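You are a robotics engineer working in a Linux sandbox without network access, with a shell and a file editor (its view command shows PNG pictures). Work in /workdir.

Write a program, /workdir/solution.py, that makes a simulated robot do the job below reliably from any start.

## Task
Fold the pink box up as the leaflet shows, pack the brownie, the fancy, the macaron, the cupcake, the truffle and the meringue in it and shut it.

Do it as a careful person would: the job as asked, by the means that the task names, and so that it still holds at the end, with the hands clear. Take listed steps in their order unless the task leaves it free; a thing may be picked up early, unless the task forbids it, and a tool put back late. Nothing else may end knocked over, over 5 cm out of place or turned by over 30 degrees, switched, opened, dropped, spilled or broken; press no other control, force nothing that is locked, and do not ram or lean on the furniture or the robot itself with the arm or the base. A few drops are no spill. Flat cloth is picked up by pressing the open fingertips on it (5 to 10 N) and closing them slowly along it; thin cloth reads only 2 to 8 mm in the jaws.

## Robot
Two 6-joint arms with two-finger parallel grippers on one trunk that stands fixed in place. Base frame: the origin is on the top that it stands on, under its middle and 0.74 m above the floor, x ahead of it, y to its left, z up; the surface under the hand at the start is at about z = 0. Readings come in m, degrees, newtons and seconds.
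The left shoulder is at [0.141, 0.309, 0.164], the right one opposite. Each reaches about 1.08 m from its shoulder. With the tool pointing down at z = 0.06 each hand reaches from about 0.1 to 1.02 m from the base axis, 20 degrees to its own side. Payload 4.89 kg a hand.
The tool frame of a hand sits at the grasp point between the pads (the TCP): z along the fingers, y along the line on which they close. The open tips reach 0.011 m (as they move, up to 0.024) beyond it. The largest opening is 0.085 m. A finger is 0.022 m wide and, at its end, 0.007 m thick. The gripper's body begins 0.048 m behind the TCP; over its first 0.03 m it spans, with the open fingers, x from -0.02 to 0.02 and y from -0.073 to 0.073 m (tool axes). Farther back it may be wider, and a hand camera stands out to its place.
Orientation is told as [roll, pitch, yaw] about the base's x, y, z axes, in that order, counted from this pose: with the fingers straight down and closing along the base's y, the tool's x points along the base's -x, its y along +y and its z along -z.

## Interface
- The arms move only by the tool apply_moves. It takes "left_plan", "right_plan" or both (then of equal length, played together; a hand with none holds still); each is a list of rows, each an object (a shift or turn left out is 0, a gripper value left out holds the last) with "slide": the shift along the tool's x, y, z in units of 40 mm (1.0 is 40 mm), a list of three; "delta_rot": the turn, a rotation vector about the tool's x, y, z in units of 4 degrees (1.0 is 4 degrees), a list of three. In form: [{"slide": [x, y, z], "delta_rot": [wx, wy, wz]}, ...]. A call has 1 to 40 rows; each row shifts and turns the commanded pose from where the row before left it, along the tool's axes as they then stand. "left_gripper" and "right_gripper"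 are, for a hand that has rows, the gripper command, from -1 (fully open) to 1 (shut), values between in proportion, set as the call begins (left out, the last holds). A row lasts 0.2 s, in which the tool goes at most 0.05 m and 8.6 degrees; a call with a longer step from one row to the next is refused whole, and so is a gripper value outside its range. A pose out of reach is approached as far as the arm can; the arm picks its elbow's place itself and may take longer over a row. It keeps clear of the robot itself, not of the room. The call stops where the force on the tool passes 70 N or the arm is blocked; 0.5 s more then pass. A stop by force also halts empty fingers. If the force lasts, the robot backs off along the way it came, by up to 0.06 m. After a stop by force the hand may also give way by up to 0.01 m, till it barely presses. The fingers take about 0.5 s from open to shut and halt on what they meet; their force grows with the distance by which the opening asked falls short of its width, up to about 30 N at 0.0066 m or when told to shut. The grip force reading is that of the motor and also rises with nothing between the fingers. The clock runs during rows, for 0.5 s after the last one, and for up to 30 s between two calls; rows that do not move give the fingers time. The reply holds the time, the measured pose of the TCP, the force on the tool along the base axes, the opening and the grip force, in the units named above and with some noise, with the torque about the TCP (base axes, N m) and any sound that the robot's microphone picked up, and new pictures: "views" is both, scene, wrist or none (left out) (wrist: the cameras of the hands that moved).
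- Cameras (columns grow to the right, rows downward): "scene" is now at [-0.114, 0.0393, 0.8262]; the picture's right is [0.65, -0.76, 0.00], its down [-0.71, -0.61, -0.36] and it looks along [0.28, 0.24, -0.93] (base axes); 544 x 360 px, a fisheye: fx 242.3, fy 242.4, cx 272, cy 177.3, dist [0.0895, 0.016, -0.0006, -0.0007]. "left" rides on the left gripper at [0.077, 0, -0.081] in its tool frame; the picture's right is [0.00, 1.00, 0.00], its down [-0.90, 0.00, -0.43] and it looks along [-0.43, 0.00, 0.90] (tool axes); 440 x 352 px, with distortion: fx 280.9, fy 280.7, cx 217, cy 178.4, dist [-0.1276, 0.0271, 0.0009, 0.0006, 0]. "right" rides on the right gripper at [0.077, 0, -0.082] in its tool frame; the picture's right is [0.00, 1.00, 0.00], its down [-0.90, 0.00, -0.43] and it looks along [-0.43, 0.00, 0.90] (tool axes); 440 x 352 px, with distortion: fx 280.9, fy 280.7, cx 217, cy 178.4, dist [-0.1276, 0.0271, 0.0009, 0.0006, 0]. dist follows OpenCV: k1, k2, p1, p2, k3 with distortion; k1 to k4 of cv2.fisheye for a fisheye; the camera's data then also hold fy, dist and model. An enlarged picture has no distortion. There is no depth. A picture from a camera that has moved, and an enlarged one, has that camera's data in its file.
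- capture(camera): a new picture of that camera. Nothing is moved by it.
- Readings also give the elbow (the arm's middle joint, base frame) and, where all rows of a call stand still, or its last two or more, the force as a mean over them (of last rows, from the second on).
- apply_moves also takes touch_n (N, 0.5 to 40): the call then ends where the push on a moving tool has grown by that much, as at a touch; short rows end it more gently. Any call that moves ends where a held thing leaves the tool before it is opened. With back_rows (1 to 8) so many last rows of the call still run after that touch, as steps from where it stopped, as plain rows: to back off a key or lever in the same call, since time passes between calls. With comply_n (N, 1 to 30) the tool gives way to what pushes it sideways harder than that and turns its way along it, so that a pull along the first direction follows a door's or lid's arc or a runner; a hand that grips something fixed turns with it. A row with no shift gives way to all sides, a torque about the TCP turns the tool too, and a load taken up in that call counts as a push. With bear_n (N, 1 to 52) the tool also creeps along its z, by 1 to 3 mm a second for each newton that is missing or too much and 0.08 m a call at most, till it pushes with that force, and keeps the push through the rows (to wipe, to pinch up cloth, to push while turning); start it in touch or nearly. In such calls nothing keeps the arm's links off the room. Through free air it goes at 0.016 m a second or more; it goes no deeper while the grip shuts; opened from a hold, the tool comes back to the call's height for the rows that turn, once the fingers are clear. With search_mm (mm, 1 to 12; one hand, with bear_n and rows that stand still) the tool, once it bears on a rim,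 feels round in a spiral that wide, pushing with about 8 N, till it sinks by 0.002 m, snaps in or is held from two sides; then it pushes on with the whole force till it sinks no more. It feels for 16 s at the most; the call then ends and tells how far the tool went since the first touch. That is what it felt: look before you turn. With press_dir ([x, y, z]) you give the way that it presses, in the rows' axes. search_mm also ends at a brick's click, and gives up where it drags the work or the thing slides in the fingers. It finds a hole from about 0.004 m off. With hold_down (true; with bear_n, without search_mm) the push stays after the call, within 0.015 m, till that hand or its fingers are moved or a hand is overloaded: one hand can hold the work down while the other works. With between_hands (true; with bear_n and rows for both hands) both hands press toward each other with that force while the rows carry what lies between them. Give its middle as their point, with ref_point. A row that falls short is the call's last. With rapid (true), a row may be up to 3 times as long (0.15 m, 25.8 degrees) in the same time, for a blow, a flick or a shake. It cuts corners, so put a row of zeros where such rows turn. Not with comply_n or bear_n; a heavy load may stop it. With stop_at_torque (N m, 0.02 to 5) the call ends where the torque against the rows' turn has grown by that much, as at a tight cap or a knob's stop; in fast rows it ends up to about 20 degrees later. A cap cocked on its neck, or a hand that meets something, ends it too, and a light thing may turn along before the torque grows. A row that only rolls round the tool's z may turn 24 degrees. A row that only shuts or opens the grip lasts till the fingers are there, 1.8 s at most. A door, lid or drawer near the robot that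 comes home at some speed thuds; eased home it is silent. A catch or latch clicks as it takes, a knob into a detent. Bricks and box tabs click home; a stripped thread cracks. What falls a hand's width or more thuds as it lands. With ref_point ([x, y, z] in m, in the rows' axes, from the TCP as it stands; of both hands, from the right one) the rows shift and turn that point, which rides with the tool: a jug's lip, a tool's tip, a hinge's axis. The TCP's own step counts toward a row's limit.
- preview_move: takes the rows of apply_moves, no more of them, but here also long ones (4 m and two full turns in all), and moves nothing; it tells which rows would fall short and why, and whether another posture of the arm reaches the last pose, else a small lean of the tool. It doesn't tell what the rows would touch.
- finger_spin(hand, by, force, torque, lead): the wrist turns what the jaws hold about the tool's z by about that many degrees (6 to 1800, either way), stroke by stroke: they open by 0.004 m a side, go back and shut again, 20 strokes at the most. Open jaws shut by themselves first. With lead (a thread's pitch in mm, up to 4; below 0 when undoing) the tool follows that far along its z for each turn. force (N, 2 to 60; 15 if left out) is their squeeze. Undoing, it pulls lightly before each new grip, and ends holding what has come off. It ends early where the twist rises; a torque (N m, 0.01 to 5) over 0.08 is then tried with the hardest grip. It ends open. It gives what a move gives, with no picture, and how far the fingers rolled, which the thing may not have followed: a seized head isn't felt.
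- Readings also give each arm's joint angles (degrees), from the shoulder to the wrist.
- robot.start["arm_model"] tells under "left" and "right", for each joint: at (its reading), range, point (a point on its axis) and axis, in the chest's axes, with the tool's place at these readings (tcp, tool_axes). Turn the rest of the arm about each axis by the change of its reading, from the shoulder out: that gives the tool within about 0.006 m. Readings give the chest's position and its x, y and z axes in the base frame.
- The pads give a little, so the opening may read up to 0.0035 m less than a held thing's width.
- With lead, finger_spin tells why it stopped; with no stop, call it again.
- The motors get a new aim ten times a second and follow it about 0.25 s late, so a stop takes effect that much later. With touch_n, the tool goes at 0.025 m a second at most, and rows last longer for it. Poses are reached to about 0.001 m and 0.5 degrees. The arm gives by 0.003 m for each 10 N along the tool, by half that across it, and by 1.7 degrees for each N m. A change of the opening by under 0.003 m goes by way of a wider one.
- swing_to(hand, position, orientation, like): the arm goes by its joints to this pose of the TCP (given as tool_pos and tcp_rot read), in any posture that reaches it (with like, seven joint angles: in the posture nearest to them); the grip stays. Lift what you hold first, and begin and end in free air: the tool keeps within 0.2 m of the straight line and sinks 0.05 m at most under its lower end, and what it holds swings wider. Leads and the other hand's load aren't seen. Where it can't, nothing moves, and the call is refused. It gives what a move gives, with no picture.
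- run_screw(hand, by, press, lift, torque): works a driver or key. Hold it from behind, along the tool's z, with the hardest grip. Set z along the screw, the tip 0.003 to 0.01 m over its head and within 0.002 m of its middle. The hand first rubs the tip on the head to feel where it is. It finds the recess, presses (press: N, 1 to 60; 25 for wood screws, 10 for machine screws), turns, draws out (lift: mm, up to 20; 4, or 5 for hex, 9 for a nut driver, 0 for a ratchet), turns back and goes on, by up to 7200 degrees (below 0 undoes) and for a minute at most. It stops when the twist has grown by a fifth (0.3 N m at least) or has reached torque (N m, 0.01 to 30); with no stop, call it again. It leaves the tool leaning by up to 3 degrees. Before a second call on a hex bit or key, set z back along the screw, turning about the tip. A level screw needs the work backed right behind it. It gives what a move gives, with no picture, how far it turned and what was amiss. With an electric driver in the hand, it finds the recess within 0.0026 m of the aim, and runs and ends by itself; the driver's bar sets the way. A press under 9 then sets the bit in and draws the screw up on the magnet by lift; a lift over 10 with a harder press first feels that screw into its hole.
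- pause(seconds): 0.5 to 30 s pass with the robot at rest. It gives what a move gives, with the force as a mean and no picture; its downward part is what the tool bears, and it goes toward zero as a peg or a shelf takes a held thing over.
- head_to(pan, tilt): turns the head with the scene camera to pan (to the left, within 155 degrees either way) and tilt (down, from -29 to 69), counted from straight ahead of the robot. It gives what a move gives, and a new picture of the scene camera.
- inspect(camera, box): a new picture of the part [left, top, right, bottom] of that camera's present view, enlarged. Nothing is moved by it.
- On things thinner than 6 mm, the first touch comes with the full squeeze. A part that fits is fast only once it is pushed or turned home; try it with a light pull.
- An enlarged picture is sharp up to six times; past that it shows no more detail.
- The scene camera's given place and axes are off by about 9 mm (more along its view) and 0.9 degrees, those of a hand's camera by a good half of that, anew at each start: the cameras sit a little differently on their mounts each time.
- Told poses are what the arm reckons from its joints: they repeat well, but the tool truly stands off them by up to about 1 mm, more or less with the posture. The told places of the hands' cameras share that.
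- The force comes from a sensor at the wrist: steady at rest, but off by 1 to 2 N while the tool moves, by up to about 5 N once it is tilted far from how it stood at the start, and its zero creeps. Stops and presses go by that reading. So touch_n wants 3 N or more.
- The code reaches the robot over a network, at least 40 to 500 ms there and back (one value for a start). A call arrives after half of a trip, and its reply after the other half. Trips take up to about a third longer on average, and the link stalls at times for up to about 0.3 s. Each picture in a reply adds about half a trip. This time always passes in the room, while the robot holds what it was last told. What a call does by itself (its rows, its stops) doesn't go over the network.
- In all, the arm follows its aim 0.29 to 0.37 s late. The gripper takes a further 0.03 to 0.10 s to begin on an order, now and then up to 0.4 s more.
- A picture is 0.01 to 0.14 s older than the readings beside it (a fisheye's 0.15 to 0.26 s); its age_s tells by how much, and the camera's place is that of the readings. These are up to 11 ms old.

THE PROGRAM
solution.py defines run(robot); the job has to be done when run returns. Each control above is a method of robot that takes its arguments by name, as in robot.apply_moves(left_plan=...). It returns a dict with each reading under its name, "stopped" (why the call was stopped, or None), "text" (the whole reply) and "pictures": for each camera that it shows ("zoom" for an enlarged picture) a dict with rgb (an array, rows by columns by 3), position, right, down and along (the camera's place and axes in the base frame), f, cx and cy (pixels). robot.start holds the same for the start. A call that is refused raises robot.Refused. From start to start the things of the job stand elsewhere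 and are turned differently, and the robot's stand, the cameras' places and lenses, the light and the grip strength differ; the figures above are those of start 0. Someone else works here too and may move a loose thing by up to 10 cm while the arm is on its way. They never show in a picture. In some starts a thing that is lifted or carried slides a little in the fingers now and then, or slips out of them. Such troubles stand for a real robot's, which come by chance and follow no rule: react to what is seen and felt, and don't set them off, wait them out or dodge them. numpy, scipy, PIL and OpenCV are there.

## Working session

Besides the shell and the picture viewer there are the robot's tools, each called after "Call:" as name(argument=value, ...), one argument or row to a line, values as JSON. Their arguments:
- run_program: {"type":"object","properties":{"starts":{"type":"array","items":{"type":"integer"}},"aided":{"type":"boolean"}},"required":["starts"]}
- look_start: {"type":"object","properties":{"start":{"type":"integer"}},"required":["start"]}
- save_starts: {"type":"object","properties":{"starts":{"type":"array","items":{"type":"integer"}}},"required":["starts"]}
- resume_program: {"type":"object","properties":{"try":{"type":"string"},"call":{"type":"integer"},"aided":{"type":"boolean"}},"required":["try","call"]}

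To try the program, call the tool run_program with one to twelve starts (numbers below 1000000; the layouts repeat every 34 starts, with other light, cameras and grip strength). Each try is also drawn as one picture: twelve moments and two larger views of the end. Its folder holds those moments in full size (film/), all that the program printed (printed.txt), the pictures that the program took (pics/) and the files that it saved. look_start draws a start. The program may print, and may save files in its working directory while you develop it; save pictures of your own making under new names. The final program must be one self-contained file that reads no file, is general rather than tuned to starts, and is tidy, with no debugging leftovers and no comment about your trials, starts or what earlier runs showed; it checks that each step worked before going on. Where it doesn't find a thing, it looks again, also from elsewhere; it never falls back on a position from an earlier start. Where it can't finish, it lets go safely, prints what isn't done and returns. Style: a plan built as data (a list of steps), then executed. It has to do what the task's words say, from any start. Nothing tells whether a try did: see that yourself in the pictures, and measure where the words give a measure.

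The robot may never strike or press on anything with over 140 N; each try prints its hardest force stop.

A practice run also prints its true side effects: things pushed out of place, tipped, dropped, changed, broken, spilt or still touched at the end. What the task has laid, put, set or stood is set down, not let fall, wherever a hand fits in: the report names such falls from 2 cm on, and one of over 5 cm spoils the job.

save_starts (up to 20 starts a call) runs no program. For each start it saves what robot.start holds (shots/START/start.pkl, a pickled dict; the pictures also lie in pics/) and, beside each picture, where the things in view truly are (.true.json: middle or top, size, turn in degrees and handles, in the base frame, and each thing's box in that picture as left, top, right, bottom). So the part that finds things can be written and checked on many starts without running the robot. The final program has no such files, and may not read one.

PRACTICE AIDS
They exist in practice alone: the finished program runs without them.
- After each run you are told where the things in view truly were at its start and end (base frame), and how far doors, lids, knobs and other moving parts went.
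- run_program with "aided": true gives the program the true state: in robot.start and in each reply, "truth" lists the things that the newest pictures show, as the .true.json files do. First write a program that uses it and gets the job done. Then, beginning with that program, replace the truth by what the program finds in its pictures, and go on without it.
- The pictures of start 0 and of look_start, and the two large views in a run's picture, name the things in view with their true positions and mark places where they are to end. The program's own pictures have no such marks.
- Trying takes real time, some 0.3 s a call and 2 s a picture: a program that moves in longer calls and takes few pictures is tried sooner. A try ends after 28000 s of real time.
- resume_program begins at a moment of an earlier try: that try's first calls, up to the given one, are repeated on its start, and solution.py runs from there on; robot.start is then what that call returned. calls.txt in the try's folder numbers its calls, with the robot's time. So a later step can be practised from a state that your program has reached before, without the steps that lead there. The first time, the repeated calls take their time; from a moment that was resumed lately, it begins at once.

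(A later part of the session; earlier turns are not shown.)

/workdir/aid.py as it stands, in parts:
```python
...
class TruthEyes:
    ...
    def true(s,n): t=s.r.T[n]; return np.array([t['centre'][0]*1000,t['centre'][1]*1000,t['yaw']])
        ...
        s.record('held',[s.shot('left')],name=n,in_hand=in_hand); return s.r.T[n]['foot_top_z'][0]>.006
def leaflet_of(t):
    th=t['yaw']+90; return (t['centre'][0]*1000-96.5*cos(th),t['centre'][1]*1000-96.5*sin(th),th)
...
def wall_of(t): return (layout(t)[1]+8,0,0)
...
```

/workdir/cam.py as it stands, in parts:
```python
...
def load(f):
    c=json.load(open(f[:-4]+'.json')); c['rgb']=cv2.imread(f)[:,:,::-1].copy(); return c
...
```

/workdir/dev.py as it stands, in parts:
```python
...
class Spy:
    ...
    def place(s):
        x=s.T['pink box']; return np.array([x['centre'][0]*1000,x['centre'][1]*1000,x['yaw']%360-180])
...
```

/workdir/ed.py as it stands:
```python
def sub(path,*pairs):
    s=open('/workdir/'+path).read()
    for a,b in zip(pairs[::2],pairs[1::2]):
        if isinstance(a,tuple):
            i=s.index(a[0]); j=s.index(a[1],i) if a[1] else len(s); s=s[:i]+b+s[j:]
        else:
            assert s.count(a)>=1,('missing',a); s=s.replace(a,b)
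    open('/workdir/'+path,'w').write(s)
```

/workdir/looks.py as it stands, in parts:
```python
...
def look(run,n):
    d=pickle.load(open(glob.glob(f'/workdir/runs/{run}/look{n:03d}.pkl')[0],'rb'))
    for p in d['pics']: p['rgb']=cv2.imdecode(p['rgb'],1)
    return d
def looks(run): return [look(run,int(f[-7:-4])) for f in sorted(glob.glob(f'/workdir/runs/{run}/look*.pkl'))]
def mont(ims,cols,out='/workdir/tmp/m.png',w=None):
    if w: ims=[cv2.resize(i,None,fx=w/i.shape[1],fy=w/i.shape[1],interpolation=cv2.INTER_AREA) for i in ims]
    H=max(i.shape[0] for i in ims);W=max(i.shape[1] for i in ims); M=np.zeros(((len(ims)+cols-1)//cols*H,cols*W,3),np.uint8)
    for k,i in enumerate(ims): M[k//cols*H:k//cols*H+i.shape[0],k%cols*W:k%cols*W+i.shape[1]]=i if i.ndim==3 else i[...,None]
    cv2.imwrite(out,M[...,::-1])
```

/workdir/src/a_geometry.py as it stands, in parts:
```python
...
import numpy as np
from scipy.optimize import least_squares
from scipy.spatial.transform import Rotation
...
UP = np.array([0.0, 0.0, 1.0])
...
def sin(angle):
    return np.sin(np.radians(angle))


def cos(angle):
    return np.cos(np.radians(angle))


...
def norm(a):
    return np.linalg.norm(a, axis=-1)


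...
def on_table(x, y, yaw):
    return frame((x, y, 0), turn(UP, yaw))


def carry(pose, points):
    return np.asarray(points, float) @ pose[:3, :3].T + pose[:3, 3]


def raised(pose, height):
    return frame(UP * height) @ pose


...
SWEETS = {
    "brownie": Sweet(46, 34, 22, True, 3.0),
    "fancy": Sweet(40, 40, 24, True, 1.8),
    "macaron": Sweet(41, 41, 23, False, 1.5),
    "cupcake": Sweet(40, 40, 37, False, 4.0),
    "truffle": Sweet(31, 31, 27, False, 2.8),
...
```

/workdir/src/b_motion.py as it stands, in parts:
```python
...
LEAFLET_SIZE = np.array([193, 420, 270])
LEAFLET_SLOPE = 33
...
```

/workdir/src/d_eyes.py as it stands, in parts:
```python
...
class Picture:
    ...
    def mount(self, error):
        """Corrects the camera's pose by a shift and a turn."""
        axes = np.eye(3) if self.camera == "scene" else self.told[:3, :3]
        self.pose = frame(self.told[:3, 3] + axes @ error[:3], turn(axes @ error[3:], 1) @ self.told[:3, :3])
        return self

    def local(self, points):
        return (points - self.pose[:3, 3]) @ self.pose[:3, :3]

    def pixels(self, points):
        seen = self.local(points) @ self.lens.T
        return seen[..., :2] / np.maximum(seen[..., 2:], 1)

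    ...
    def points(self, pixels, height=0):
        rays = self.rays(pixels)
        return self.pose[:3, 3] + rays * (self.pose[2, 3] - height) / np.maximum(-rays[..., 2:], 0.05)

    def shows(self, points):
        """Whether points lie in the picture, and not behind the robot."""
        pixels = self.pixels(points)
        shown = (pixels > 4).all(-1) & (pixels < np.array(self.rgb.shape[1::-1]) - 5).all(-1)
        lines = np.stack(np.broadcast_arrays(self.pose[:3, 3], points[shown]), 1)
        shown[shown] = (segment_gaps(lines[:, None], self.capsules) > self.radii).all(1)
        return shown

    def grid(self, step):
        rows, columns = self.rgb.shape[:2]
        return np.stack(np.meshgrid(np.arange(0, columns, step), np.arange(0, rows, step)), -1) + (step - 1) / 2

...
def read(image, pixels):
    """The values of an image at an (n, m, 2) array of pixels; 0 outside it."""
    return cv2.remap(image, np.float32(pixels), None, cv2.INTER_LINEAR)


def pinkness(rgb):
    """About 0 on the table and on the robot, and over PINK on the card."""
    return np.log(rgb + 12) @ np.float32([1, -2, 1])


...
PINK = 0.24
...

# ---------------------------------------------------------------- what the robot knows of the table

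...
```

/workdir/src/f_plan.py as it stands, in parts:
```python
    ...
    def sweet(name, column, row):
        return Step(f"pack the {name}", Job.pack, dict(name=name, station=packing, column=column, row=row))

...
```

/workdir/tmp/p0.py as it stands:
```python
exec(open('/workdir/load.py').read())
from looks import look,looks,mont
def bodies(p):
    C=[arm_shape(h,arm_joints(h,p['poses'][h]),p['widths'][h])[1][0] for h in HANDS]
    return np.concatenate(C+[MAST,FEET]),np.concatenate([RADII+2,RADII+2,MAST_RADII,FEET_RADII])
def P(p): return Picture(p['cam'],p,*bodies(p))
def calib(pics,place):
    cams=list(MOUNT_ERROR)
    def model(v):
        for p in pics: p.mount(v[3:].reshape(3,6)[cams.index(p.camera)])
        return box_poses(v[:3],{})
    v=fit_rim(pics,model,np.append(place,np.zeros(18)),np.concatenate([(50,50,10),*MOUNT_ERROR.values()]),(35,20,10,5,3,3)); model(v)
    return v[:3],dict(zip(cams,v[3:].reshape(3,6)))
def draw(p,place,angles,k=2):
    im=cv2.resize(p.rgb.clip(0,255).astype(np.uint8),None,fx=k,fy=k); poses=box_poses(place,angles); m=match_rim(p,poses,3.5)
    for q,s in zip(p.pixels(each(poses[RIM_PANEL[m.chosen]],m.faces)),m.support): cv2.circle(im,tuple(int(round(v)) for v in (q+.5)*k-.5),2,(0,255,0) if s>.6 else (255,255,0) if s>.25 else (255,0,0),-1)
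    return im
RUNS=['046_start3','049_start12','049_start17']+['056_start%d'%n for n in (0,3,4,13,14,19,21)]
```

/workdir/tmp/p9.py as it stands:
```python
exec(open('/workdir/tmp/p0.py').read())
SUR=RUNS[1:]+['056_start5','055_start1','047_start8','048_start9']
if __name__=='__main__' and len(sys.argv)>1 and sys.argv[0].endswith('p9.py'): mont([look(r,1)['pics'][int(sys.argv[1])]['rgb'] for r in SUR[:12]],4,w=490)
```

View /workdir/tmp/m1.png

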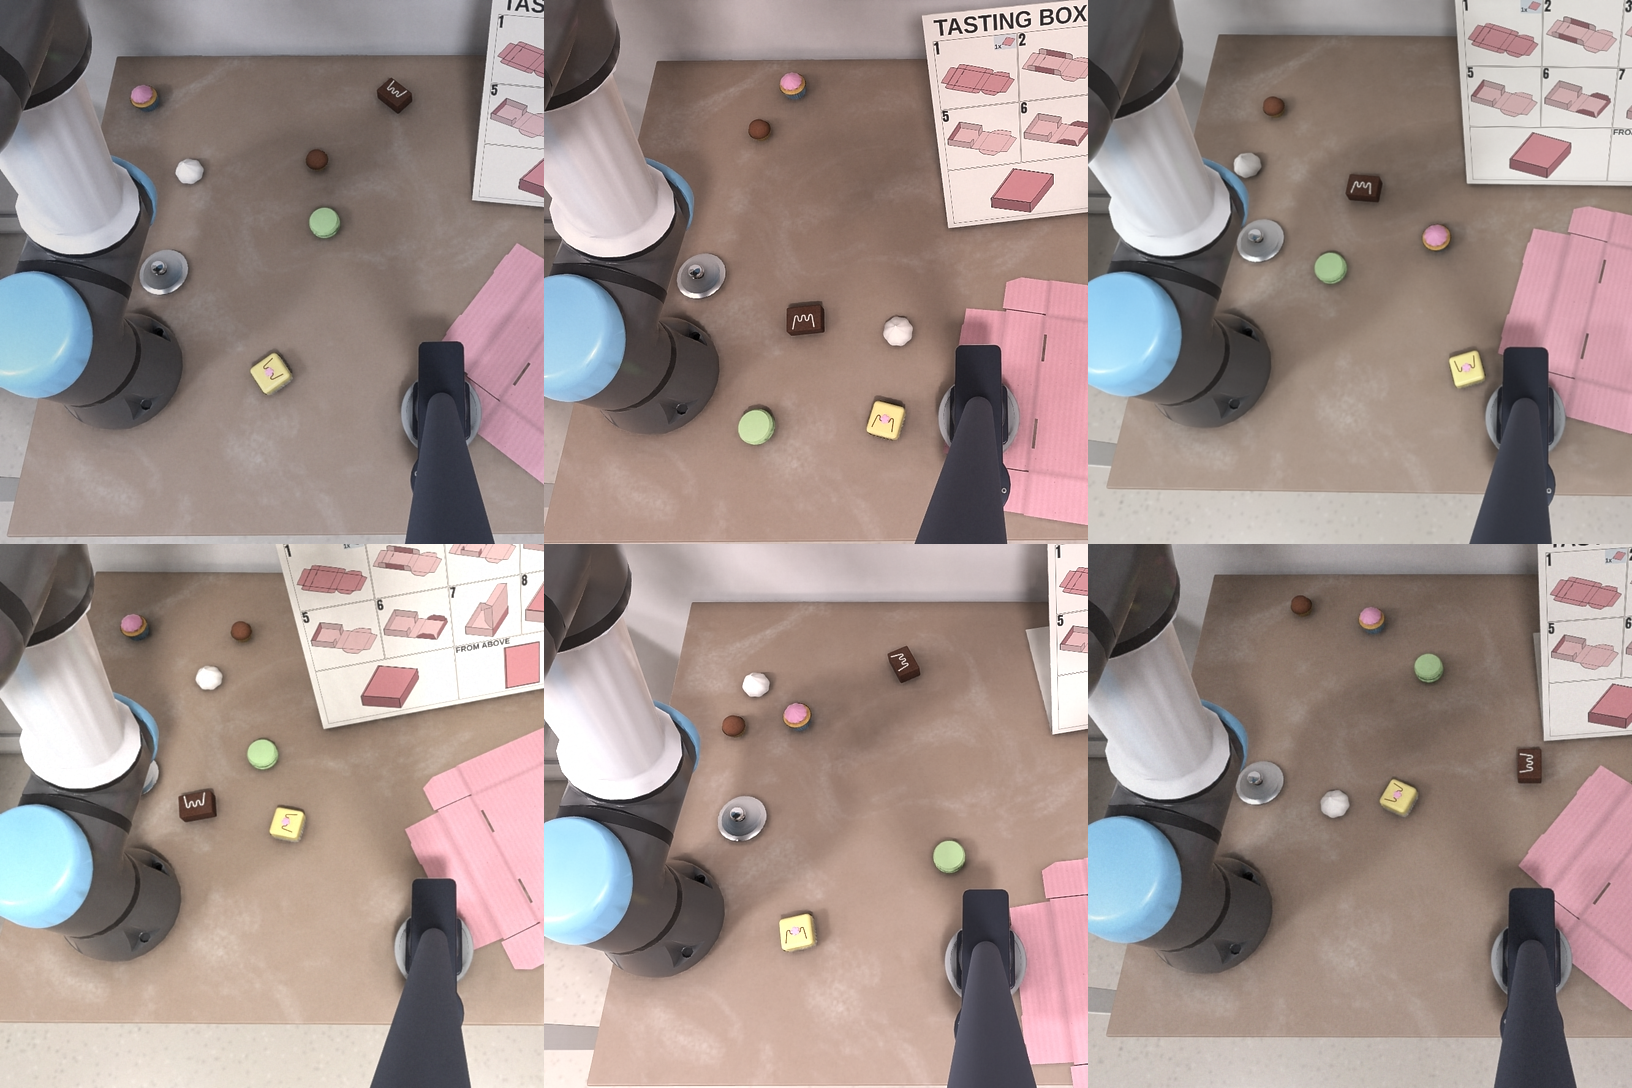

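View /workdir/tmp/m.png

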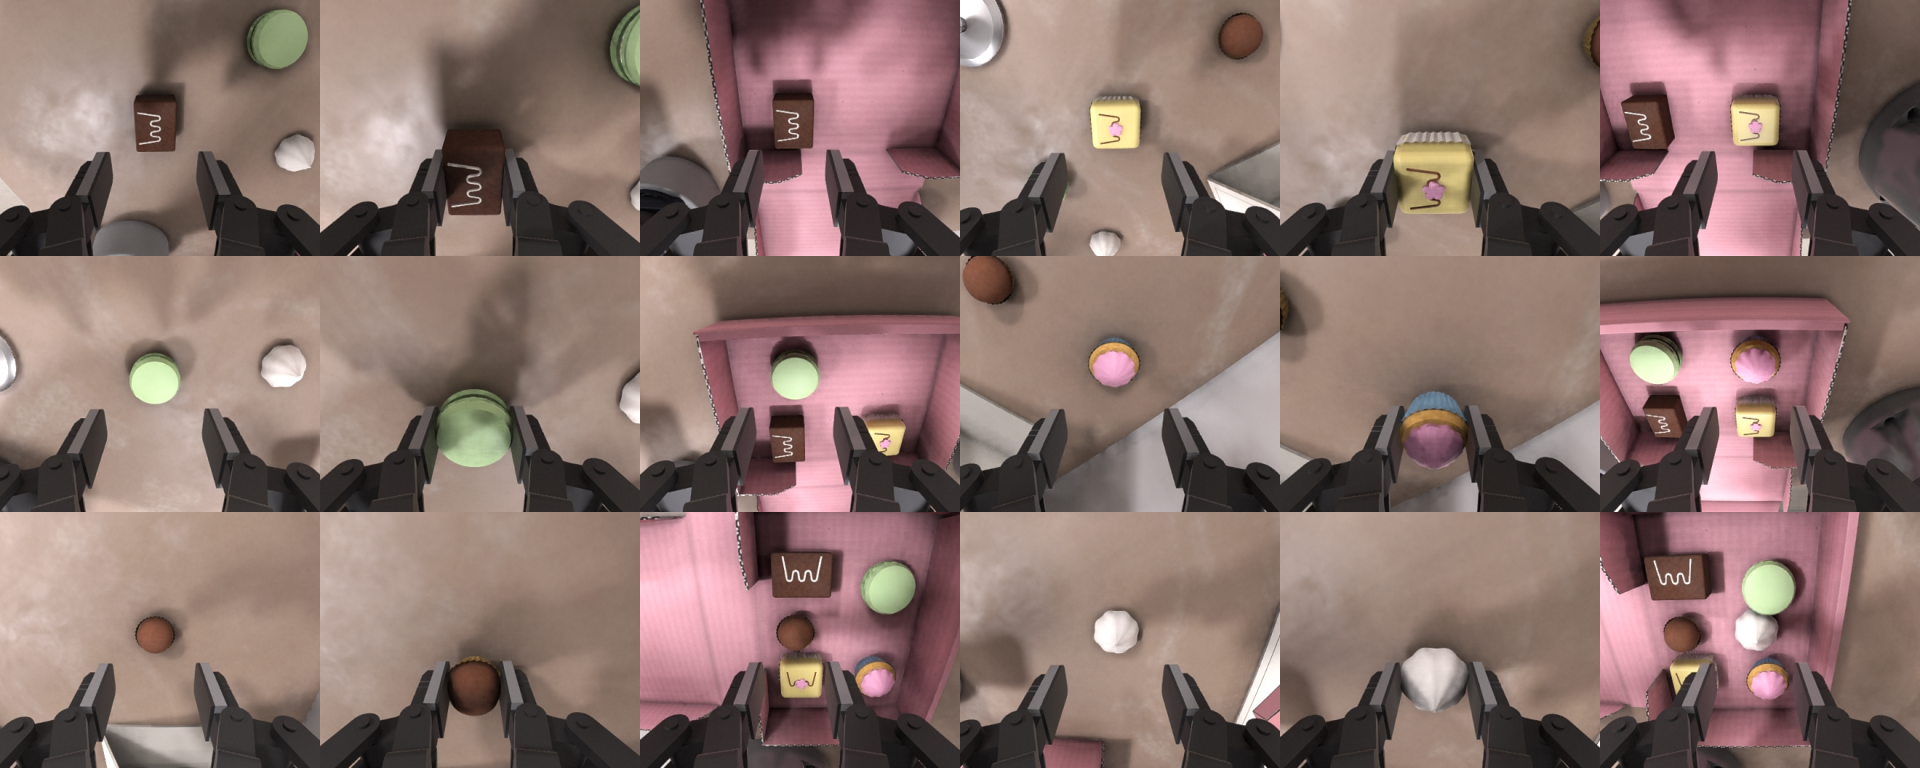

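```bash
cd /workdir && export OMP_NUM_THREADS=1 && cat > tmp/p11.py <<'E'
exec(open('/workdir/tmp/p9.py').read()); from collections import defaultdict
CAL=pickle.load(open('/workdir/tmp/cal.pkl','rb'))
def tone(rgb): return np.log(rgb+12)@np.float32([[1,0,1/3],[-1,-1,1/3],[0,1,1/3]])
def table(pics):
    T=[]
    for p in pics:
        g=p.grid(8); pts=p.points(g); c=read(p.rgb,g); ok=p.shows(pts)&(pinkness(c)<PINK)&(pts[...,0]>-60)&(pts[...,0]<(280 if p.camera!='scene' else 500))&(abs(pts[...,1])<500); T.append(tone(c[ok]))
    return np.median(np.concatenate(T),0)
DATA=[]; sizes=defaultdict(set)
for r in SUR:
    L=looks(r); ref={'scene':table([P(L[0]['pics'][2])])}
    for n in [*SWEETS,'plug']:
        t=L[0]['truth'].get(n); t and sizes[n].add(tuple(t['size'])+((*t['centre'][:2],) if n=='plug' else ()))
    for i,d in enumerate(L):
        if d['tag']=='calib': ref['left']=table([P(p) for p in d['pics'] if p['cam']=='left'])
    for i,d in enumerate(L):
        if d['tag'] in('survey','sweets','sweet','held'):
            p=d['pics'][2 if d['tag']=='survey' else 0]
            DATA.append(dict(run=r,i=i+1,tag=d['tag'],name=d.get('name'),p=p,ref=ref.get(p['cam']) if p['cam'] in ref else table([P(p)]),truth=d['truth'],cal=CAL.get(r),in_hand=d.get('in_hand'),place=d['place'],angles=d['angles']))
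pickle.dump(DATA,open('tmp/sw.pkl','wb')); print(dict(sizes))
ims=[]
for cam in ('scene','left'):
  for ax in ((0,1),(0,2)):
    im=np.full((700,700,3),255,np.uint8)
    for v in np.arange(-1,1.1,.25):
        k=int(350+v*(350 if ax==(0,1) else 350)); cv2.line(im,(k,0),(k,700),(200,200,200) if v else (0,0,0)); cv2.line(im,(0,k),(700,k),(200,200,200) if v else (0,0,0))
    for d in DATA:
        if d['p']['cam']!=cam or not d['cal']: continue
        p=P(d['p']).mount(d['cal'][cam]); rgb=cv2.blur(p.rgb,(3,3)); pts=[]
        for n in ([d['name']] if d['name'] else SWEETS):
            t=d['truth'][n]; pts.append(np.multiply(t['centre'],1000)+np.random.uniform(-1,1,(150,3))*(26,26,0))
        c=read(rgb,p.pixels(np.concatenate(pts))[None])[0]; q=(tone(c)-d['ref'])*(1,1,.5)
        for a,b in zip(q,c): cv2.circle(im,(int(350+350*a[ax[0]]),int(350-350*a[ax[1]])),1,tuple(map(int,b)),-1)
    ims.append(im)
mont(ims,4,w=490)
E
python3 tmp/p11.py
```

```text
{'brownie': {(0.046, 0.034, 0.022)}, 'fancy': {(0.04, 0.04, 0.024)}, 'macaron': {(0.041, 0.041, 0.023)}, 'cupcake': {(0.04, 0.04, 0.037)}, 'truffle': {(0.031, 0.031, 0.027)}, 'meringue': {(0.04, 0.04, 0.031)}, 'plug': {(0.068, 0.068, 0.027, 0.25, 0.39), (0.068, 0.068, 0.027, 0.25, 0.34)}}
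numpy/_core/fromnumeric.py:3860: RuntimeWarning: Mean of empty slice.
  return _methods._mean(a, axis=axis, dtype=dtype,
numpy/_core/_methods.py:136: RuntimeWarning: invalid value encountered in divide
  ret = um.true_divide(
```

View /workdir/tmp/m.png

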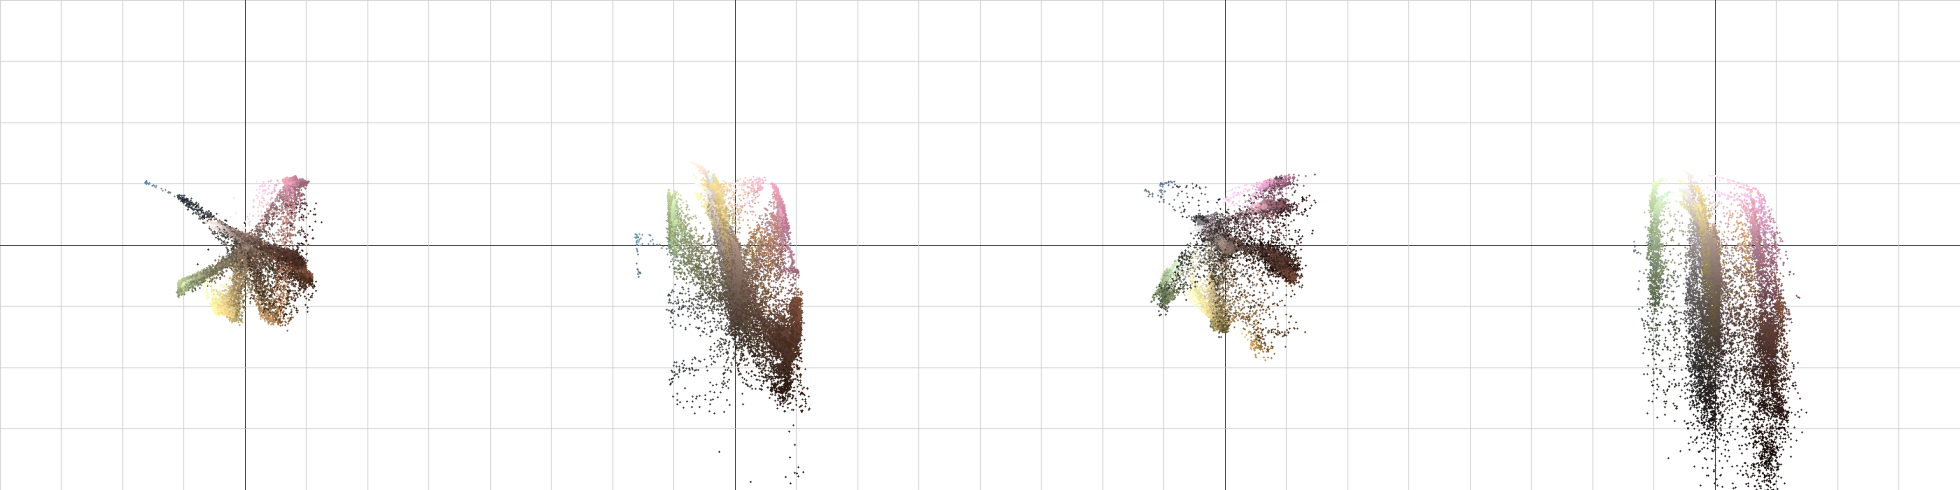

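```bash
cd /workdir && export OMP_NUM_THREADS=1 && python3 - <<'E'
from ed import sub
sub('src/a_geometry.py','import least_squares','import least_squares, minimize')
sub('src/d_eyes.py','# ---------------------------------------------------------------- what the robot knows','''# ---------------------------------------------------------------- finding the other things

# Logarithms of red over green, of blue over green and of brightness, each less that of the table.
TONES = {
    "table": (0, 0, 0), "shadow": (0, -0.01, -0.7), "black": (-0.06, 0.06, -1.3), "white": (-0.11, 0.1, 0.3),
    "grey": (-0.14, 0.13, -0.2), "blue": (-0.28, 0.22, -0.3), "pink": (0.18, 0.21, 0), "green": (-0.24, -0.16, 0.1),
    "yellow": (-0.05, -0.26, 0.2), "orange": (0.12, -0.3, -0.1), "chocolate": (0.23, -0.09, -0.8),
}
# Each thing's tones, and its outline as pairs of a height and a share of its full width.
Look = namedtuple("Look", "tones profile corner")
LOOKS = {
    "brownie": Look(["chocolate"], [(0, 1), (21, 1)], 1),
    "fancy": Look(["yellow"], [(8, 0.96), (19, 0.96), (21, 0.88)], 6),
    "macaron": Look(["green"], [(0, 0.8), (6, 1), (17, 1), (23, 0.8)], 20.5),
    "cupcake": Look(["pink", "orange", "blue"], [(0, 0.72), (20, 1), (28, 0.8), (37, 0.2)], 20),
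    "truffle": Look(["chocolate", "orange"], [(0, 0.7), (12, 1), (20, 0.86), (26, 0.4)], 15.5),
    "meringue": Look(["white", "grey"], [(0, 0.9), (6, 0.97), (15, 0.7), (31, 0.05)], 20),
    "plug": Look(["white", "grey"], [(0, 1), (4, 1), (27, 0.1)], 34),
}
SIZES = {"plug": (68, 68), **{name: sweet[:2] for name, sweet in SWEETS.items()}}
RINGS = np.array([0.35, 0.6, 0.8, 0.9, 0.96, 1.04, 1.1, 1.2, 1.35])
RECOGNISED = 0.5


def body_points(name):
    around = np.array([(cos(a), sin(a)) for a in np.arange(7.5, 360, 15)])
    corner = LOOKS[name].corner
    ring = np.sign(around) * (np.divide(SIZES[name], 2) - corner) + corner * around
    return np.array([(*point * share, z) for z, share in LOOKS[name].profile for point in ring])


def tone(rgb):
    return np.log(rgb + 12) @ np.float32([[1, 0, 1 / 3], [-1, -1, 1 / 3], [0, 1, 1 / 3]])


def table_tone(pictures):
    tones = []
    for picture in pictures:
        points, colours = picture.points(picture.grid(8)), read(picture.rgb, picture.grid(8))
        near = (np.abs(points[..., :2] - (160, 0)) < (220, 500)).all(-1)
        tones.append(tone(colours[near & picture.shows(points) & (pinkness(colours) < PINK)]))
    return np.median(np.concatenate(tones), 0)


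class Sighting:
    """Looks for one thing in one picture."""

    def __init__(self, name, picture, table):
        self.name, self.picture, self.body = name, picture, body_points(name)
        tones = tone(cv2.GaussianBlur(picture.rgb, (0, 0), 0.8)) - table
        odds = {key: np.exp(-norm((tones - value) * np.float32([60, 60, 7]))) for key, value in TONES.items()}
        self.likeness = np.float32(sum(odds[key] for key in LOOKS[name].tones) / sum(odds.values()))
        self.layers = np.dstack([tones * np.float32([2, 2, 1]), self.likeness])

    def merit(self, pose):
        """Near 1 where the thing's tones fill its outline and end sharply there."""
        hull = cv2.convexHull(np.float32(self.picture.pixels(carry(pose, self.body))))[:, 0]
        hull = np.append(hull, hull[:1], 0)
        run = np.append(0, np.cumsum(norm(np.diff(hull, axis=0))))
        rim = np.transpose([np.interp(np.arange(96) / 96 * run[-1], run, part) for part in hull.T])
        rings = read(self.layers, rim.mean(0) + (rim - rim.mean(0)) * RINGS[:, None, None])
        filled = rings[:5, :, 3].mean() - rings[5:, :, 3].mean()
        sharp = np.tanh(norm(rings[[3, 4], :, :3] - rings[[6, 5], :, :3]) / 0.4).mean()
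        return filled * (0.55 + 0.7 * sharp)

    def settle(self, place):
        """The best place close to this one, and its merit."""
        cornered = 2 * LOOKS[self.name].corner < SIZES[self.name][1]
        starts = [np.array([*place[:2], yaw]) for yaw in (range(0, 180, 15) if cornered else [0])]
        start = max(starts, key=lambda start: self.merit(on_table(*start)))
        simplex = start + np.array([(-2, -2, 0), (3, 0, 0), (0, 3, 0), (0, 0, 8)])
        best = minimize(lambda place: -self.merit(on_table(*place * (1, 1, cornered))), start, method="Nelder-Mead",
                        options={"initial_simplex": simplex, "xatol": 0.2, "fatol": 1e-3, "maxfev": 120})
        return best.x * (1, 1, cornered), -best.fun

    def search(self, middle, span, free):
        """The best place within span of middle for which free(points) holds, and its merit."""
        step, width = 3, SIZES[self.name][1]
        ground = np.stack(np.meshgrid(*(np.arange(m - span, m + span, step) for m in middle[:2]), [15]), -1)[:, :, 0]
        plan = read(self.likeness, self.picture.pixels(ground))
        blobs = cv2.GaussianBlur(plan, (0, 0), width / step / 4) - cv2.GaussianBlur(plan, (0, 0), width / step / 1.5)
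        peaks = (blobs == cv2.dilate(blobs, np.ones((9, 9)))) & (blobs > 0.12)
        peaks[peaks] = free(ground[peaks])
        spots = ground[peaks][np.argsort(-blobs[peaks])[:4]]
        return max(map(self.settle, spots), key=lambda fit: fit[1], default=(None, 0))


def fit_border(pictures, pale, dark, middle, spans):
    """The place where each of a model's pale points most surely shows paler than its dark neighbour."""
    images = [cv2.GaussianBlur(np.log(p.rgb + 12) @ np.float32([-1, 0.5, 1.5]), (0, 0), 1) for p in pictures]
    spans, steps = np.array(spans, float), np.array([9.0, 12.0, 2.5])
    for _ in range(3):
        axes = [np.arange(-span, span + step / 2, step) for span, step in zip(spans, steps)]
        places = middle + np.stack(np.meshgrid(*axes), -1).reshape(-1, 3)
        turns = Rotation.from_rotvec(np.outer(places[:, 2], UP), degrees=True).as_matrix()
        sides = [np.einsum("nij,mj->nmi", turns, side) + places[:, None] * (1, 1, 0) for side in (pale, dark)]
        merits = 0
        for picture, image in zip(pictures, images):
            a, b = (read(image, picture.pixels(side)) for side in sides)
            merits = merits + (np.tanh((a - b) / 0.3) * (np.minimum(a, b) > 2)).mean(1)
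        middle, spans, steps = places[merits.argmax()], steps * 1.5, steps / 2
        pale, dark = (3 * pale + dark) / 4, (pale + 3 * dark) / 4
    return middle, merits.max()


def find_leaflet(picture):
    half, slope = LEAFLET_SIZE[1] / 2, np.array([sin(LEAFLET_SLOPE), 0, cos(LEAFLET_SLOPE)])
    border = [((0, y, 0), slope) for y in np.linspace(15 - half, half - 15, 16)]
    border += [(slope * up + (0, side * half, 0), (0, -side, 0)) for up in range(15, 130, 15) for side in (1, -1)]
    points, inward = np.moveaxis(border, 1, 0)
    return fit_border([picture], points + 10 * inward, points - 10 * inward, (350, -170, 0), (130, 300, 20))


def find_wall(pictures):
    points = np.outer(np.arange(-600, 500, 20), (0, 1, 0))
    return fit_border(pictures, points + (24, 0, 0), points - (24, 0, 0), (650, 0, 0), (150, 0, 5))


# ---------------------------------------------------------------- what the robot knows''')
E
cat > tmp/p12.py <<'E'
exec(open('/workdir/tmp/p9.py').read()); src=open('aid.py').read(); exec(src[src.index('def leaflet_of'):src.index('Eyes=Tr')])
CAL=pickle.load(open('/workdir/tmp/cal.pkl','rb'))
for r in SUR:
    d=look(r,1); ps=[P(p).mount(CAL[r]['scene'] if r in CAL else np.zeros(6)) for p in d['pics'][2:]]; t=time.time()
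    l,m=find_leaflet(ps[1]); w,n=find_wall(ps); T=d['truth']['leaflet']
    print(r,r in CAL,l,(l-leaflet_of(T)+180)%360-180,f'{m:.2f}',w-wall_of(T)+(8,0,0),f'{n:.2f} {time.time()-t:.1f}s')
E
python3 tmp/p12.py
cat > tmp/p13.py <<'E'
exec(open('/workdir/tmp/p0.py').read()); from collections import defaultdict
DATA=pickle.load(open('tmp/sw.pkl','rb')); true=lambda t:np.array([t['centre'][0]*1000,t['centre'][1]*1000,t['yaw']])
def err(n,p,t):
    e=p-true(t); per={'brownie':180,'fancy':90}.get(n); e[2]=(e[2]+per/2)%per-per/2 if per else 0; return e
if sys.argv[0].endswith('p13.py'):
  R=defaultdict(list); t=time.time()
  for d in DATA:
    if d['tag']=='survey':
        p=P(d['p']).mount(d['cal']['scene'] if d['cal'] else np.zeros(6))
        for n in LOOKS:
            pl,m=Sighting(n,p,d['ref']).search((270,200),400,p.shows); R['S',n].append(f"{m:.2f}/{norm(err(n,pl,d['truth'][n])):.0f}" if m and n in d['truth'] else '-')
    if d['tag']=='sweet' and d['cal']:
        p=P(d['p']).mount(d['cal']['left']); n=d['name']
        pl,m=Sighting(n,p,d['ref']).search(true(d['truth'][n]),130,lambda q:q[:,0]>-999); R['W',n].append(f"{d['run'][9:]}.{d['i']}:{m:.2f}{err(n,pl,d['truth'][n])}" if m else '-')
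    if d['tag']=='held' and d['cal'] and d['in_hand'] is not None:
        p=P(d['p']).mount(d['cal']['left']); n=d['name']; m=Sighting(n,p,d['ref']).merit(d['p']['poses']['left']@d['in_hand'])
        R['H',n].append(f"{m:.2f}"+'x+'[d['truth'][n]['foot_top_z'][0]>.006])
  for k in sorted(R): print(*k,' '.join(' '.join(R[k]).split()))
  print(time.time()-t)
E
python3 tmp/p13.py
```

```text
049_start12 True [ 289.8 -257.    -6.2] [ 2.7 -0.1 -0.2] 0.89 [-4.2 21.   0. ] 0.93 0.2s
049_start17 True [ 316.8 -248.    -3.1] [ 3.2 -3.4 -1.1] 0.86 [ 8.5  6.  -1.2] 0.91 0.2s
056_start0 True [ 298.8 -167.     6.9] [ 3.5 -2.2 -0.1] 0.89 [ 12.8 -27.    1.2] 0.69 0.2s
056_start3 True [ 352.8 -257.   -14.4] [ 3.4  0.7 -0.4] 0.93 [18.2 -3.   0. ] 0.85 0.2s
056_start4 True [ 346. -119.    0.] [ 1.5 -2.   0. ] 0.90 [  7.8 -18.    0.6] 0.72 0.2s
056_start13 True [ 377.5 -107.     0.6] [ 3.  -0.3 -0.4] 0.91 [61.2 21.   6.2] 0.38 0.2s
056_start14 True [377.5 -38.   11.2] [ 4.9 -2.9 -0.8] 0.92 [-11.2   3.   -0.6] 0.59 0.2s
056_start19 True [ 334.8 -257.     5.6] [ 4.7 -1.9 -0.4] 0.88 [ 23.2 -21.    3.8] 0.54 0.2s
056_start21 True [ 373.  -308.     9.4] [ 5.  -2.2 -0.6] 0.88 [ 3. -3.  0.] 0.89 0.2s
056_start5 False [ 404.5 -311.    -9.4] [ 18.1 -22.4  -1.4] 0.78 [  4.  -18.   -1.2] 0.89 0.2s
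055_start1 False [ 341.5 -230.     5. ] [ 8.6 -1.6  0. ] 0.77 [ -1. -15.   0.] 0.81 0.2s
047_start8 False [ 352.8 -266.     9.4] [ 1.5 -7.6 -1.6] 0.83 [ -3.8 -18.   -1.9] 0.78 0.2s
048_start9 False [ 312.2 -221.     1.2] [ 3.6  6.1 -1.8] 0.81 [-2.  3.  0.] 0.82 0.2s
H brownie 0.81+ -0.01x -0.01x -0.01x -0.01x -0.00x 0.34x 0.33x 0.34x 0.34x 0.32x 0.46x 0.48x 0.47x 0.47x 0.47x 0.44x 0.46x 0.46x 0.47x 0.46x 0.63+ 0.63+ 0.75+ 0.69+
H cupcake 0.81+ 0.17x 0.13+ 0.92+ 0.29+ 0.85+ 0.19+
H fancy 0.43+ 0.44x 0.45x 0.72+ 0.72+ 0.60+ 0.50+ 0.00x 0.00x 0.00x 0.00x 0.00x 0.73+ 0.59+ 0.52+ 0.47+
H macaron 0.68+ 0.69+ 0.75+ 0.65+ 0.78+ 0.78+ 0.84+ 0.74+ 0.73+
H meringue 0.33x 0.50+ 0.82+ 0.79+ 0.26x 0.28x 0.72+ 0.76+
H truffle 0.78+ 0.85+ 0.76+ 0.85+ 0.76+
S brownie 0.39/82 0.78/4 0.40/64 0.36/40 0.70/0 0.37/87 0.43/61 0.38/88 0.77/2 0.41/90 0.70/6 0.81/5 0.79/14
S cupcake 0.74/7 0.69/4 0.71/1 0.72/4 0.77/2 0.73/2 0.43/17 0.80/1 0.72/1 0.73/22 0.70/6 0.72/10 0.70/17
S fancy 0.72/4 0.69/5 0.73/2 0.73/3 0.69/2 0.76/3 0.67/7 0.73/3 0.18/44 0.70/21 0.69/6 0.75/8 0.67/16
S macaron 0.71/3 0.72/4 0.83/1 0.65/3 0.71/1 0.72/2 0.70/4 0.78/2 0.79/1 0.79/19 0.62/3 0.76/5 0.64/15
S meringue 0.84/6 0.86/7 0.93/1 0.83/3 0.28/487 0.92/1 0.87/7 0.85/4 0.85/4 0.83/31 0.87/3 0.89/8 0.79/18
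S plug - - - 0.97/3 0.99/1 0.97/3 - - - 1.00/27 1.00/3 0.98/7 -
S truffle 0.78/4 0.83/4 0.77/1 0.85/3 0.79/1 0.81/2 0.79/6 0.85/2 0.78/1 0.71/35 0.79/6 0.77/9 0.78/23
W brownie 12.47:1.01[-0.1 -0.2 0.6] 12.50:1.03[-0.1 -0.2 0.5] 0.45:0.96[1.5 0.9 0.2] 0.53:0.50[ 7.5 -0.6 1.9] 0.61:0.46[ 1.9 -0.6 18.4] 0.69:0.46[ 1.6 -0.3 18.9] 13.52:0.45[ 0.4 4.7 -88.4] 13.56:1.01[-1.9 0.3 -1.1] 21.51:1.04[ 0.6 -0.1 0.5] 21.55:1.02[1.9 0.8 0.4]
W cupcake 12.59:1.03[ 0. -0.4 0. ] 12.66:0.31[ 149.8 -138.3 0. ] 12.69:0.33[-55.8 -57. 0. ] 13.67:1.07[-1. 1.8 0. ] 13.71:0.42[31.5 92.7 0. ] 21.78:0.89[0.5 0.3 0. ] 21.82:0.45[-110. 140. 0.]
W fancy 12.51:0.72[ 0.1 2. -0.8] 12.54:0.55[-6.2 -0.4 2.2] 4.2:0.81[ 0.8 -0. 0.8] 4.7:0.76[ 1.2 0. -0.2] 13.57:0.67[ 0.3 -3. 0.8] 13.61:0.76[-5.5 1.2 1.3] 21.56:0.74[-1. 1.5 -2.1] 21.64:0.71[-0.5 -1.5 -0.3] 21.67:0.60[ 1.8 -1.8 2.2] 21.68:0.64[-0.8 -0.9 0. ] 21.72:0.75[-3.8 0.6 1.2]
W macaron 12.55:0.80[-2.2 -0.1 0. ] 12.58:0.96[-4.5 -0.7 0. ] 13.2:0.81[-1.1 1.4 0. ] 13.5:0.81[-0.1 1.1 0. ] 13.62:0.81[-1.4 0.8 0. ] 13.66:0.98[-2.6 -0.5 0. ] 21.2:0.82[-1. -0.7 0. ] 21.5:0.81[-0.9 -0.3 0. ] 21.73:0.80[-0.9 -0.4 0. ] 21.77:0.96[-2.4 -0.2 0. ]
W meringue 12.74:0.81[-0.9 1.1 0. ] 12.78:0.69[-3. 2. 0.] 13.78:0.82[-0. -0.3 0. ] 13.82:0.80[-2.3 -1.9 0. ] 21.88:0.82[ 0.2 -0.1 0. ] 21.94:0.80[-0.9 -3.1 0. ]
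W truffle 12.70:0.84[-0.3 0. 0. ] 12.73:0.74[-1.5 1.1 0. ] 13.73:0.82[-0.1 -0.3 0. ] 13.77:0.70[-1.3 -0.1 0. ] 21.83:0.81[-1. -0. 0.] 21.87:0.68[-1.3 -0.6 0. ]
21.754350185394287
```

```bash
cd /workdir && export OMP_NUM_THREADS=1 && python3 - <<'E'
from ed import sub
sub('src/d_eyes.py',("# Each thing's tones",'SIZES ='),'''# The tones that mark a thing out, those of its trimming, the radius of its corners, and its
# profile as pairs of a height and a share of its full width.
Look = namedtuple("Look", "tones trimming corner profile")
LOOKS = {
    "brownie": Look(["chocolate"], ["white", "grey"], 1, [(0, 1), (21, 1)]),
    "fancy": Look(["yellow"], ["pink", "orange"], 6, [(8, 0.96), (19, 0.96), (21, 0.88)]),
    "macaron": Look(["green"], [], 20.5, [(0, 0.8), (6, 1), (17, 1), (23, 0.8)]),
    "cupcake": Look(["orange", "blue"], ["pink"], 20, [(0, 0.72), (20, 1), (28, 0.8), (37, 0.2)]),
    "truffle": Look(["chocolate"], ["orange"], 15.5, [(0, 0.7), (12, 1), (20, 0.86), (26, 0.4)]),
    "meringue": Look(["white", "grey"], [], 20, [(0, 0.9), (6, 0.97), (15, 0.7), (31, 0.05)]),
    "plug": Look(["white", "grey"], ["black"], 34, [(0, 1), (4, 1), (27, 0.1)]),
}
''',
('        self.likeness = np','    def merit'),'''        total = sum(odds.values())
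        own, trimming = (sum(odds[key] for key in keys) / total for keys in LOOKS[name][:2])
        self.layers = np.float32(tones * (2, 2, 1)), np.float32(own), np.float32(own + trimming)

''',
('        rings = read(self.layers','    def settle'),'''        rings = rim.mean(0) + (rim - rim.mean(0)) * RINGS[:, None, None]
        tones, own, fitting = (read(layer, rings) for layer in self.layers)
        filled = fitting[:5].mean() * min(own[:5].mean() / 0.12, 1) - own[5:].mean()
        sharp = np.tanh(norm(tones[[3, 4]] - tones[[6, 5]]) / 0.4).mean()
        return filled * (0.55 + 0.7 * sharp)

''',
'''        starts = [np.array([*place[:2], yaw]) for yaw in (range(0, 180, 15) if cornered else [0])]
''','''        starts = [np.array([place[0] + x, place[1] + y, yaw]) for x in (-6, 0, 6) for y in (-6, 0, 6)
                  for yaw in (range(0, 180, 20) if cornered else [0])]
''',
('        step, width = 3, SIZES','def fit_border'),'''        ground = np.stack(np.meshgrid(*(np.arange(m - span, m + span, 2) for m in middle[:2]), [15]), -1)[:, :, 0]
        plan = np.uint8(read(self.layers[1], self.picture.pixels(ground)) > 0.5)
        plan = cv2.morphologyEx(plan, cv2.MORPH_CLOSE, np.ones((3, 3)))
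        for outline in cv2.findContours(plan, cv2.RETR_LIST, cv2.CHAIN_APPROX_SIMPLE)[0]:
            if np.ptp(outline, 0).max() < 40:
                cv2.fillConvexPoly(plan, cv2.convexHull(outline), 1)
        near, far = (cv2.GaussianBlur(np.float32(plan), (0, 0), SIZES[self.name][1] / n) for n in (7, 3.5))
        blobs = near - far
        peaks = (blobs == cv2.dilate(blobs, np.ones((11, 11)))) & (blobs > 0.06)
        peaks[peaks] = free(ground[peaks])
        spots = ground[peaks][np.argsort(-blobs[peaks])[:6]]
        return max(map(self.settle, spots), key=lambda fit: fit[1], default=(None, 0))


''',
'''def fit_border(pictures, pale, dark, middle, spans):''','def fit_border(pictures, paleness, pale, dark, middle, spans):',
'''np.log(p.rgb + 12) @ np.float32([-1, 0.5, 1.5]), (0, 0), 1)''','9 + tone(p.rgb) @ np.float32(paleness), (0, 0), 1)',
'fit_border([picture], points','fit_border([picture], (-1, 1, 1), points','fit_border(pictures, points','fit_border(pictures, (-2, 2, 0), points')
E
python3 tmp/p12.py | cut -d' ' -f3- | cut -c22-; python3 tmp/p13.py
cat > tmp/p14.py <<'E'
exec(open('/workdir/tmp/p13.py').read()); ims=[]
for a in sys.argv[1:]:
    s,i,*n=a.split('.'); d=[d for d in DATA if d['run'][9:]==s and d['i']==int(i)][0]; n=n[0] if n else d['name']; p=P(d['p']).mount(d['cal'][d['p']['cam']]); S=Sighting(n,p,d['ref']); T=true(d['truth'][n]); pl,m=S.search(T,60,lambda q:q[:,0]>-999)
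    pose=raised(on_table(*T),d['truth'][n]['foot_top_z'][0]*1000); c=p.pixels(pose[:3,3]+UP*12); k=200/(70*p.lens[0,0]/p.local(pose[:3,3])[2]); M=np.array([[k,0,100-k*c[0]],[0,k,100-k*c[1]]])
    im=cv2.warpAffine(p.rgb,M,(200,200)).clip(0,255).astype(np.uint8)
    for q,col in ((pose,(0,255,0)),(on_table(*pl) if m else pose,(255,0,0))): cv2.polylines(im,[np.int32(np.round(cv2.convexHull(np.float32(p.pixels(carry(q,S.body))))[:,0]*k+M[:,2]))],True,col)
    ims.append(np.vstack([im,np.uint8(255*cv2.warpAffine(np.dstack([S.layers[2],S.layers[1],S.layers[1]]),M,(200,200)).clip(0,1))]))
mont(ims,9)
E
python3 tmp/p14.py 12.51 12.54 13.57 13.58 12.58 13.62 13.71 21.94 4.1.meringue
```

```text
] [ 2.7 -0.1 -0.2] 0.88 [-6.5 27.   0. ] 0.80 0.2s
] [ 3.2 -3.4 -1.1] 0.84 [ 6.2 21.  -1.2] 0.77 0.2s
] [ 3.5 -2.2 -0.1] 0.88 [ 6.  12.   0.6] 0.57 0.2s
] [ 3.4  0.7 -0.4] 0.92 [16. -3.  0.] 0.73 0.2s
 1.5 -2.   0. ] 0.89 [  5.5 -18.    0. ] 0.59 0.2s
] [ 3.  -0.3 -0.4] 0.90 [-51.2 -15.    7.5] 0.25 0.2s
 4.9 -2.9 -0.8] 0.91 [-13.5   3.   -0.6] 0.54 0.2s
] [ 4.7 -1.9 -0.4] 0.87 [ 21.  -21.    6.2] 0.41 0.2s
] [ 5.  -2.2 -0.6] 0.87 [ 0.8 -3.   0. ] 0.79 0.2s
] [ 18.1 -22.4  -1.4] 0.78 [ 1.8 -6.  -1.2] 0.81 0.2s
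] [ 8.6 -1.6  0. ] 0.77 [ -1. -12.   0.] 0.71 0.2s
] [ 1.5 -7.6 -1.6] 0.82 [-1.5 18.  -1.2] 0.68 0.2s
] [ 3.6  6.1 -1.8] 0.80 [-4.2  3.   0. ] 0.68 0.2s
H brownie 0.83+ -0.02x -0.02x -0.02x -0.02x -0.02x 0.34x 0.33x 0.34x 0.34x 0.32x 0.47x 0.48x 0.48x 0.48x 0.49x 0.44x 0.46x 0.46x 0.48x 0.47x 0.67+ 0.65+ 0.78+ 0.73+
H cupcake 0.86+ 0.84x 0.89+ 0.93+ 0.96+ 0.86+ 0.86+
H fancy 0.49+ 0.46x 0.48x 0.83+ 0.82+ 0.68+ 0.59+ -0.00x -0.00x -0.00x -0.00x -0.00x 0.84+ 0.67+ 0.60+ 0.60+
H macaron 0.68+ 0.69+ 0.75+ 0.65+ 0.78+ 0.78+ 0.84+ 0.74+ 0.73+
H meringue 0.33x 0.50+ 0.82+ 0.79+ 0.26x 0.28x 0.72+ 0.76+
H truffle 0.79+ 0.86+ 0.81+ 0.89+ 0.86+
S brownie 0.68/4 0.81/5 0.82/1 0.68/3 0.71/0 0.76/2 0.74/7 0.81/1 0.78/2 0.79/24 0.71/6 0.83/5 0.79/15
S cupcake 0.75/7 0.72/3 0.72/1 0.72/4 0.80/3 0.74/2 0.71/7 0.82/1 0.74/0 0.74/21 0.71/6 0.73/9 0.73/16
S fancy 0.72/4 0.69/5 0.73/2 0.73/4 0.69/2 0.79/3 0.69/5 0.70/2 0.28/2 0.70/21 0.69/3 0.78/8 0.66/16
S macaron 0.71/3 0.72/4 0.83/1 0.66/2 0.71/3 0.72/2 0.70/6 0.78/2 0.79/1 0.79/19 0.62/3 0.75/4 0.64/15
S meringue 0.84/6 0.86/7 0.93/1 0.83/3 0.74/1 0.92/1 0.87/6 0.85/4 0.85/4 0.83/32 0.87/3 0.89/8 0.79/18
S plug - - - 0.98/3 0.41/678 0.97/3 - - - 1.00/27 0.38/606 0.98/7 -
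S truffle 0.79/4 0.83/4 0.80/2 0.85/3 0.81/1 0.83/2 0.81/6 0.88/3 0.79/1 0.76/36 0.81/6 0.81/9 0.81/23
W brownie 12.47:1.01[-0.1 -0.3 0.4] 12.50:1.03[-0.1 -0.2 0.5] 0.45:0.97[1.4 1. 0.2] 0.53:0.50[11.4 11.3 -1.1] 0.61:0.47[-2.2 0.3 5.5] 0.69:0.55[ 7.5 -2.6 -0.1] 13.52:1.07[ 0. -1.1 -0.4] 13.56:1.03[-1.9 0.3 -0.9] 21.51:1.07[ 0.6 -0.1 0.5] 21.55:1.04[1.9 0.8 0.2]
W cupcake 12.59:1.04[ 0.1 -0.3 0. ] 12.66:1.04[-0.8 -1.9 0. ] 12.69:0.99[-0.6 -1.3 0. ] 13.67:1.08[-1.1 1.8 0. ] 13.71:0.91[0. 0.5 0. ] 21.78:0.89[0.6 0.5 0. ] 21.82:0.93[-1. 0.4 0. ]
W fancy 12.51:0.81[ 0.9 0.7 -1. ] 12.54:0.80[-5.9 -0.3 2.3] 4.2:0.87[-0.3 -0.4 1.2] 4.7:0.76[ 1.2 0. -0.1] 13.57:0.74[ 1.2 -1.7 0.3] 13.61:0.86[-4.1 1.8 -0.4] 21.56:0.82[-0.1 1.4 0.3] 21.64:0.76[-0.5 -1.5 -0.3] 21.67:0.61[ 1.7 -2.3 0.1] 21.68:0.69[ 1.9 -1.3 0.7] 21.72:0.91[-3.7 0.5 0.8]
W macaron 12.55:0.81[-2.4 -1. 0. ] 12.58:0.96[-4.5 -0.7 0. ] 13.2:0.81[-1.3 1.4 0. ] 13.5:0.81[-0.1 1.1 0. ] 13.62:0.80[0.1 0.7 0. ] 13.66:0.98[-2.7 -0.6 0. ] 21.2:0.83[-2.5 0.2 0. ] 21.5:0.82[-2.3 0.8 0. ] 21.73:0.81[-2.4 0.8 0. ] 21.77:0.96[-2.4 -0.2 0. ]
W meringue 12.74:0.81[-0.9 1.1 0. ] 12.78:0.69[-3. 2.1 0. ] 13.78:0.82[-0. -0.3 0. ] 13.82:0.80[-2.3 -1.9 0. ] 21.88:0.82[ 0.2 -0.1 0. ] 21.94:0.80[-0.9 -3. 0. ]
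W truffle 12.70:0.84[-0.3 0. 0. ] 12.73:0.75[-1.8 0.3 0. ] 13.73:0.82[-0.1 -0.3 0. ] 13.77:0.70[-1.3 -0.1 0. ] 21.83:0.83[ 0.4 -0.1 0. ] 21.87:0.68[-0.3 -2.4 0. ]
24.605555772781372
```

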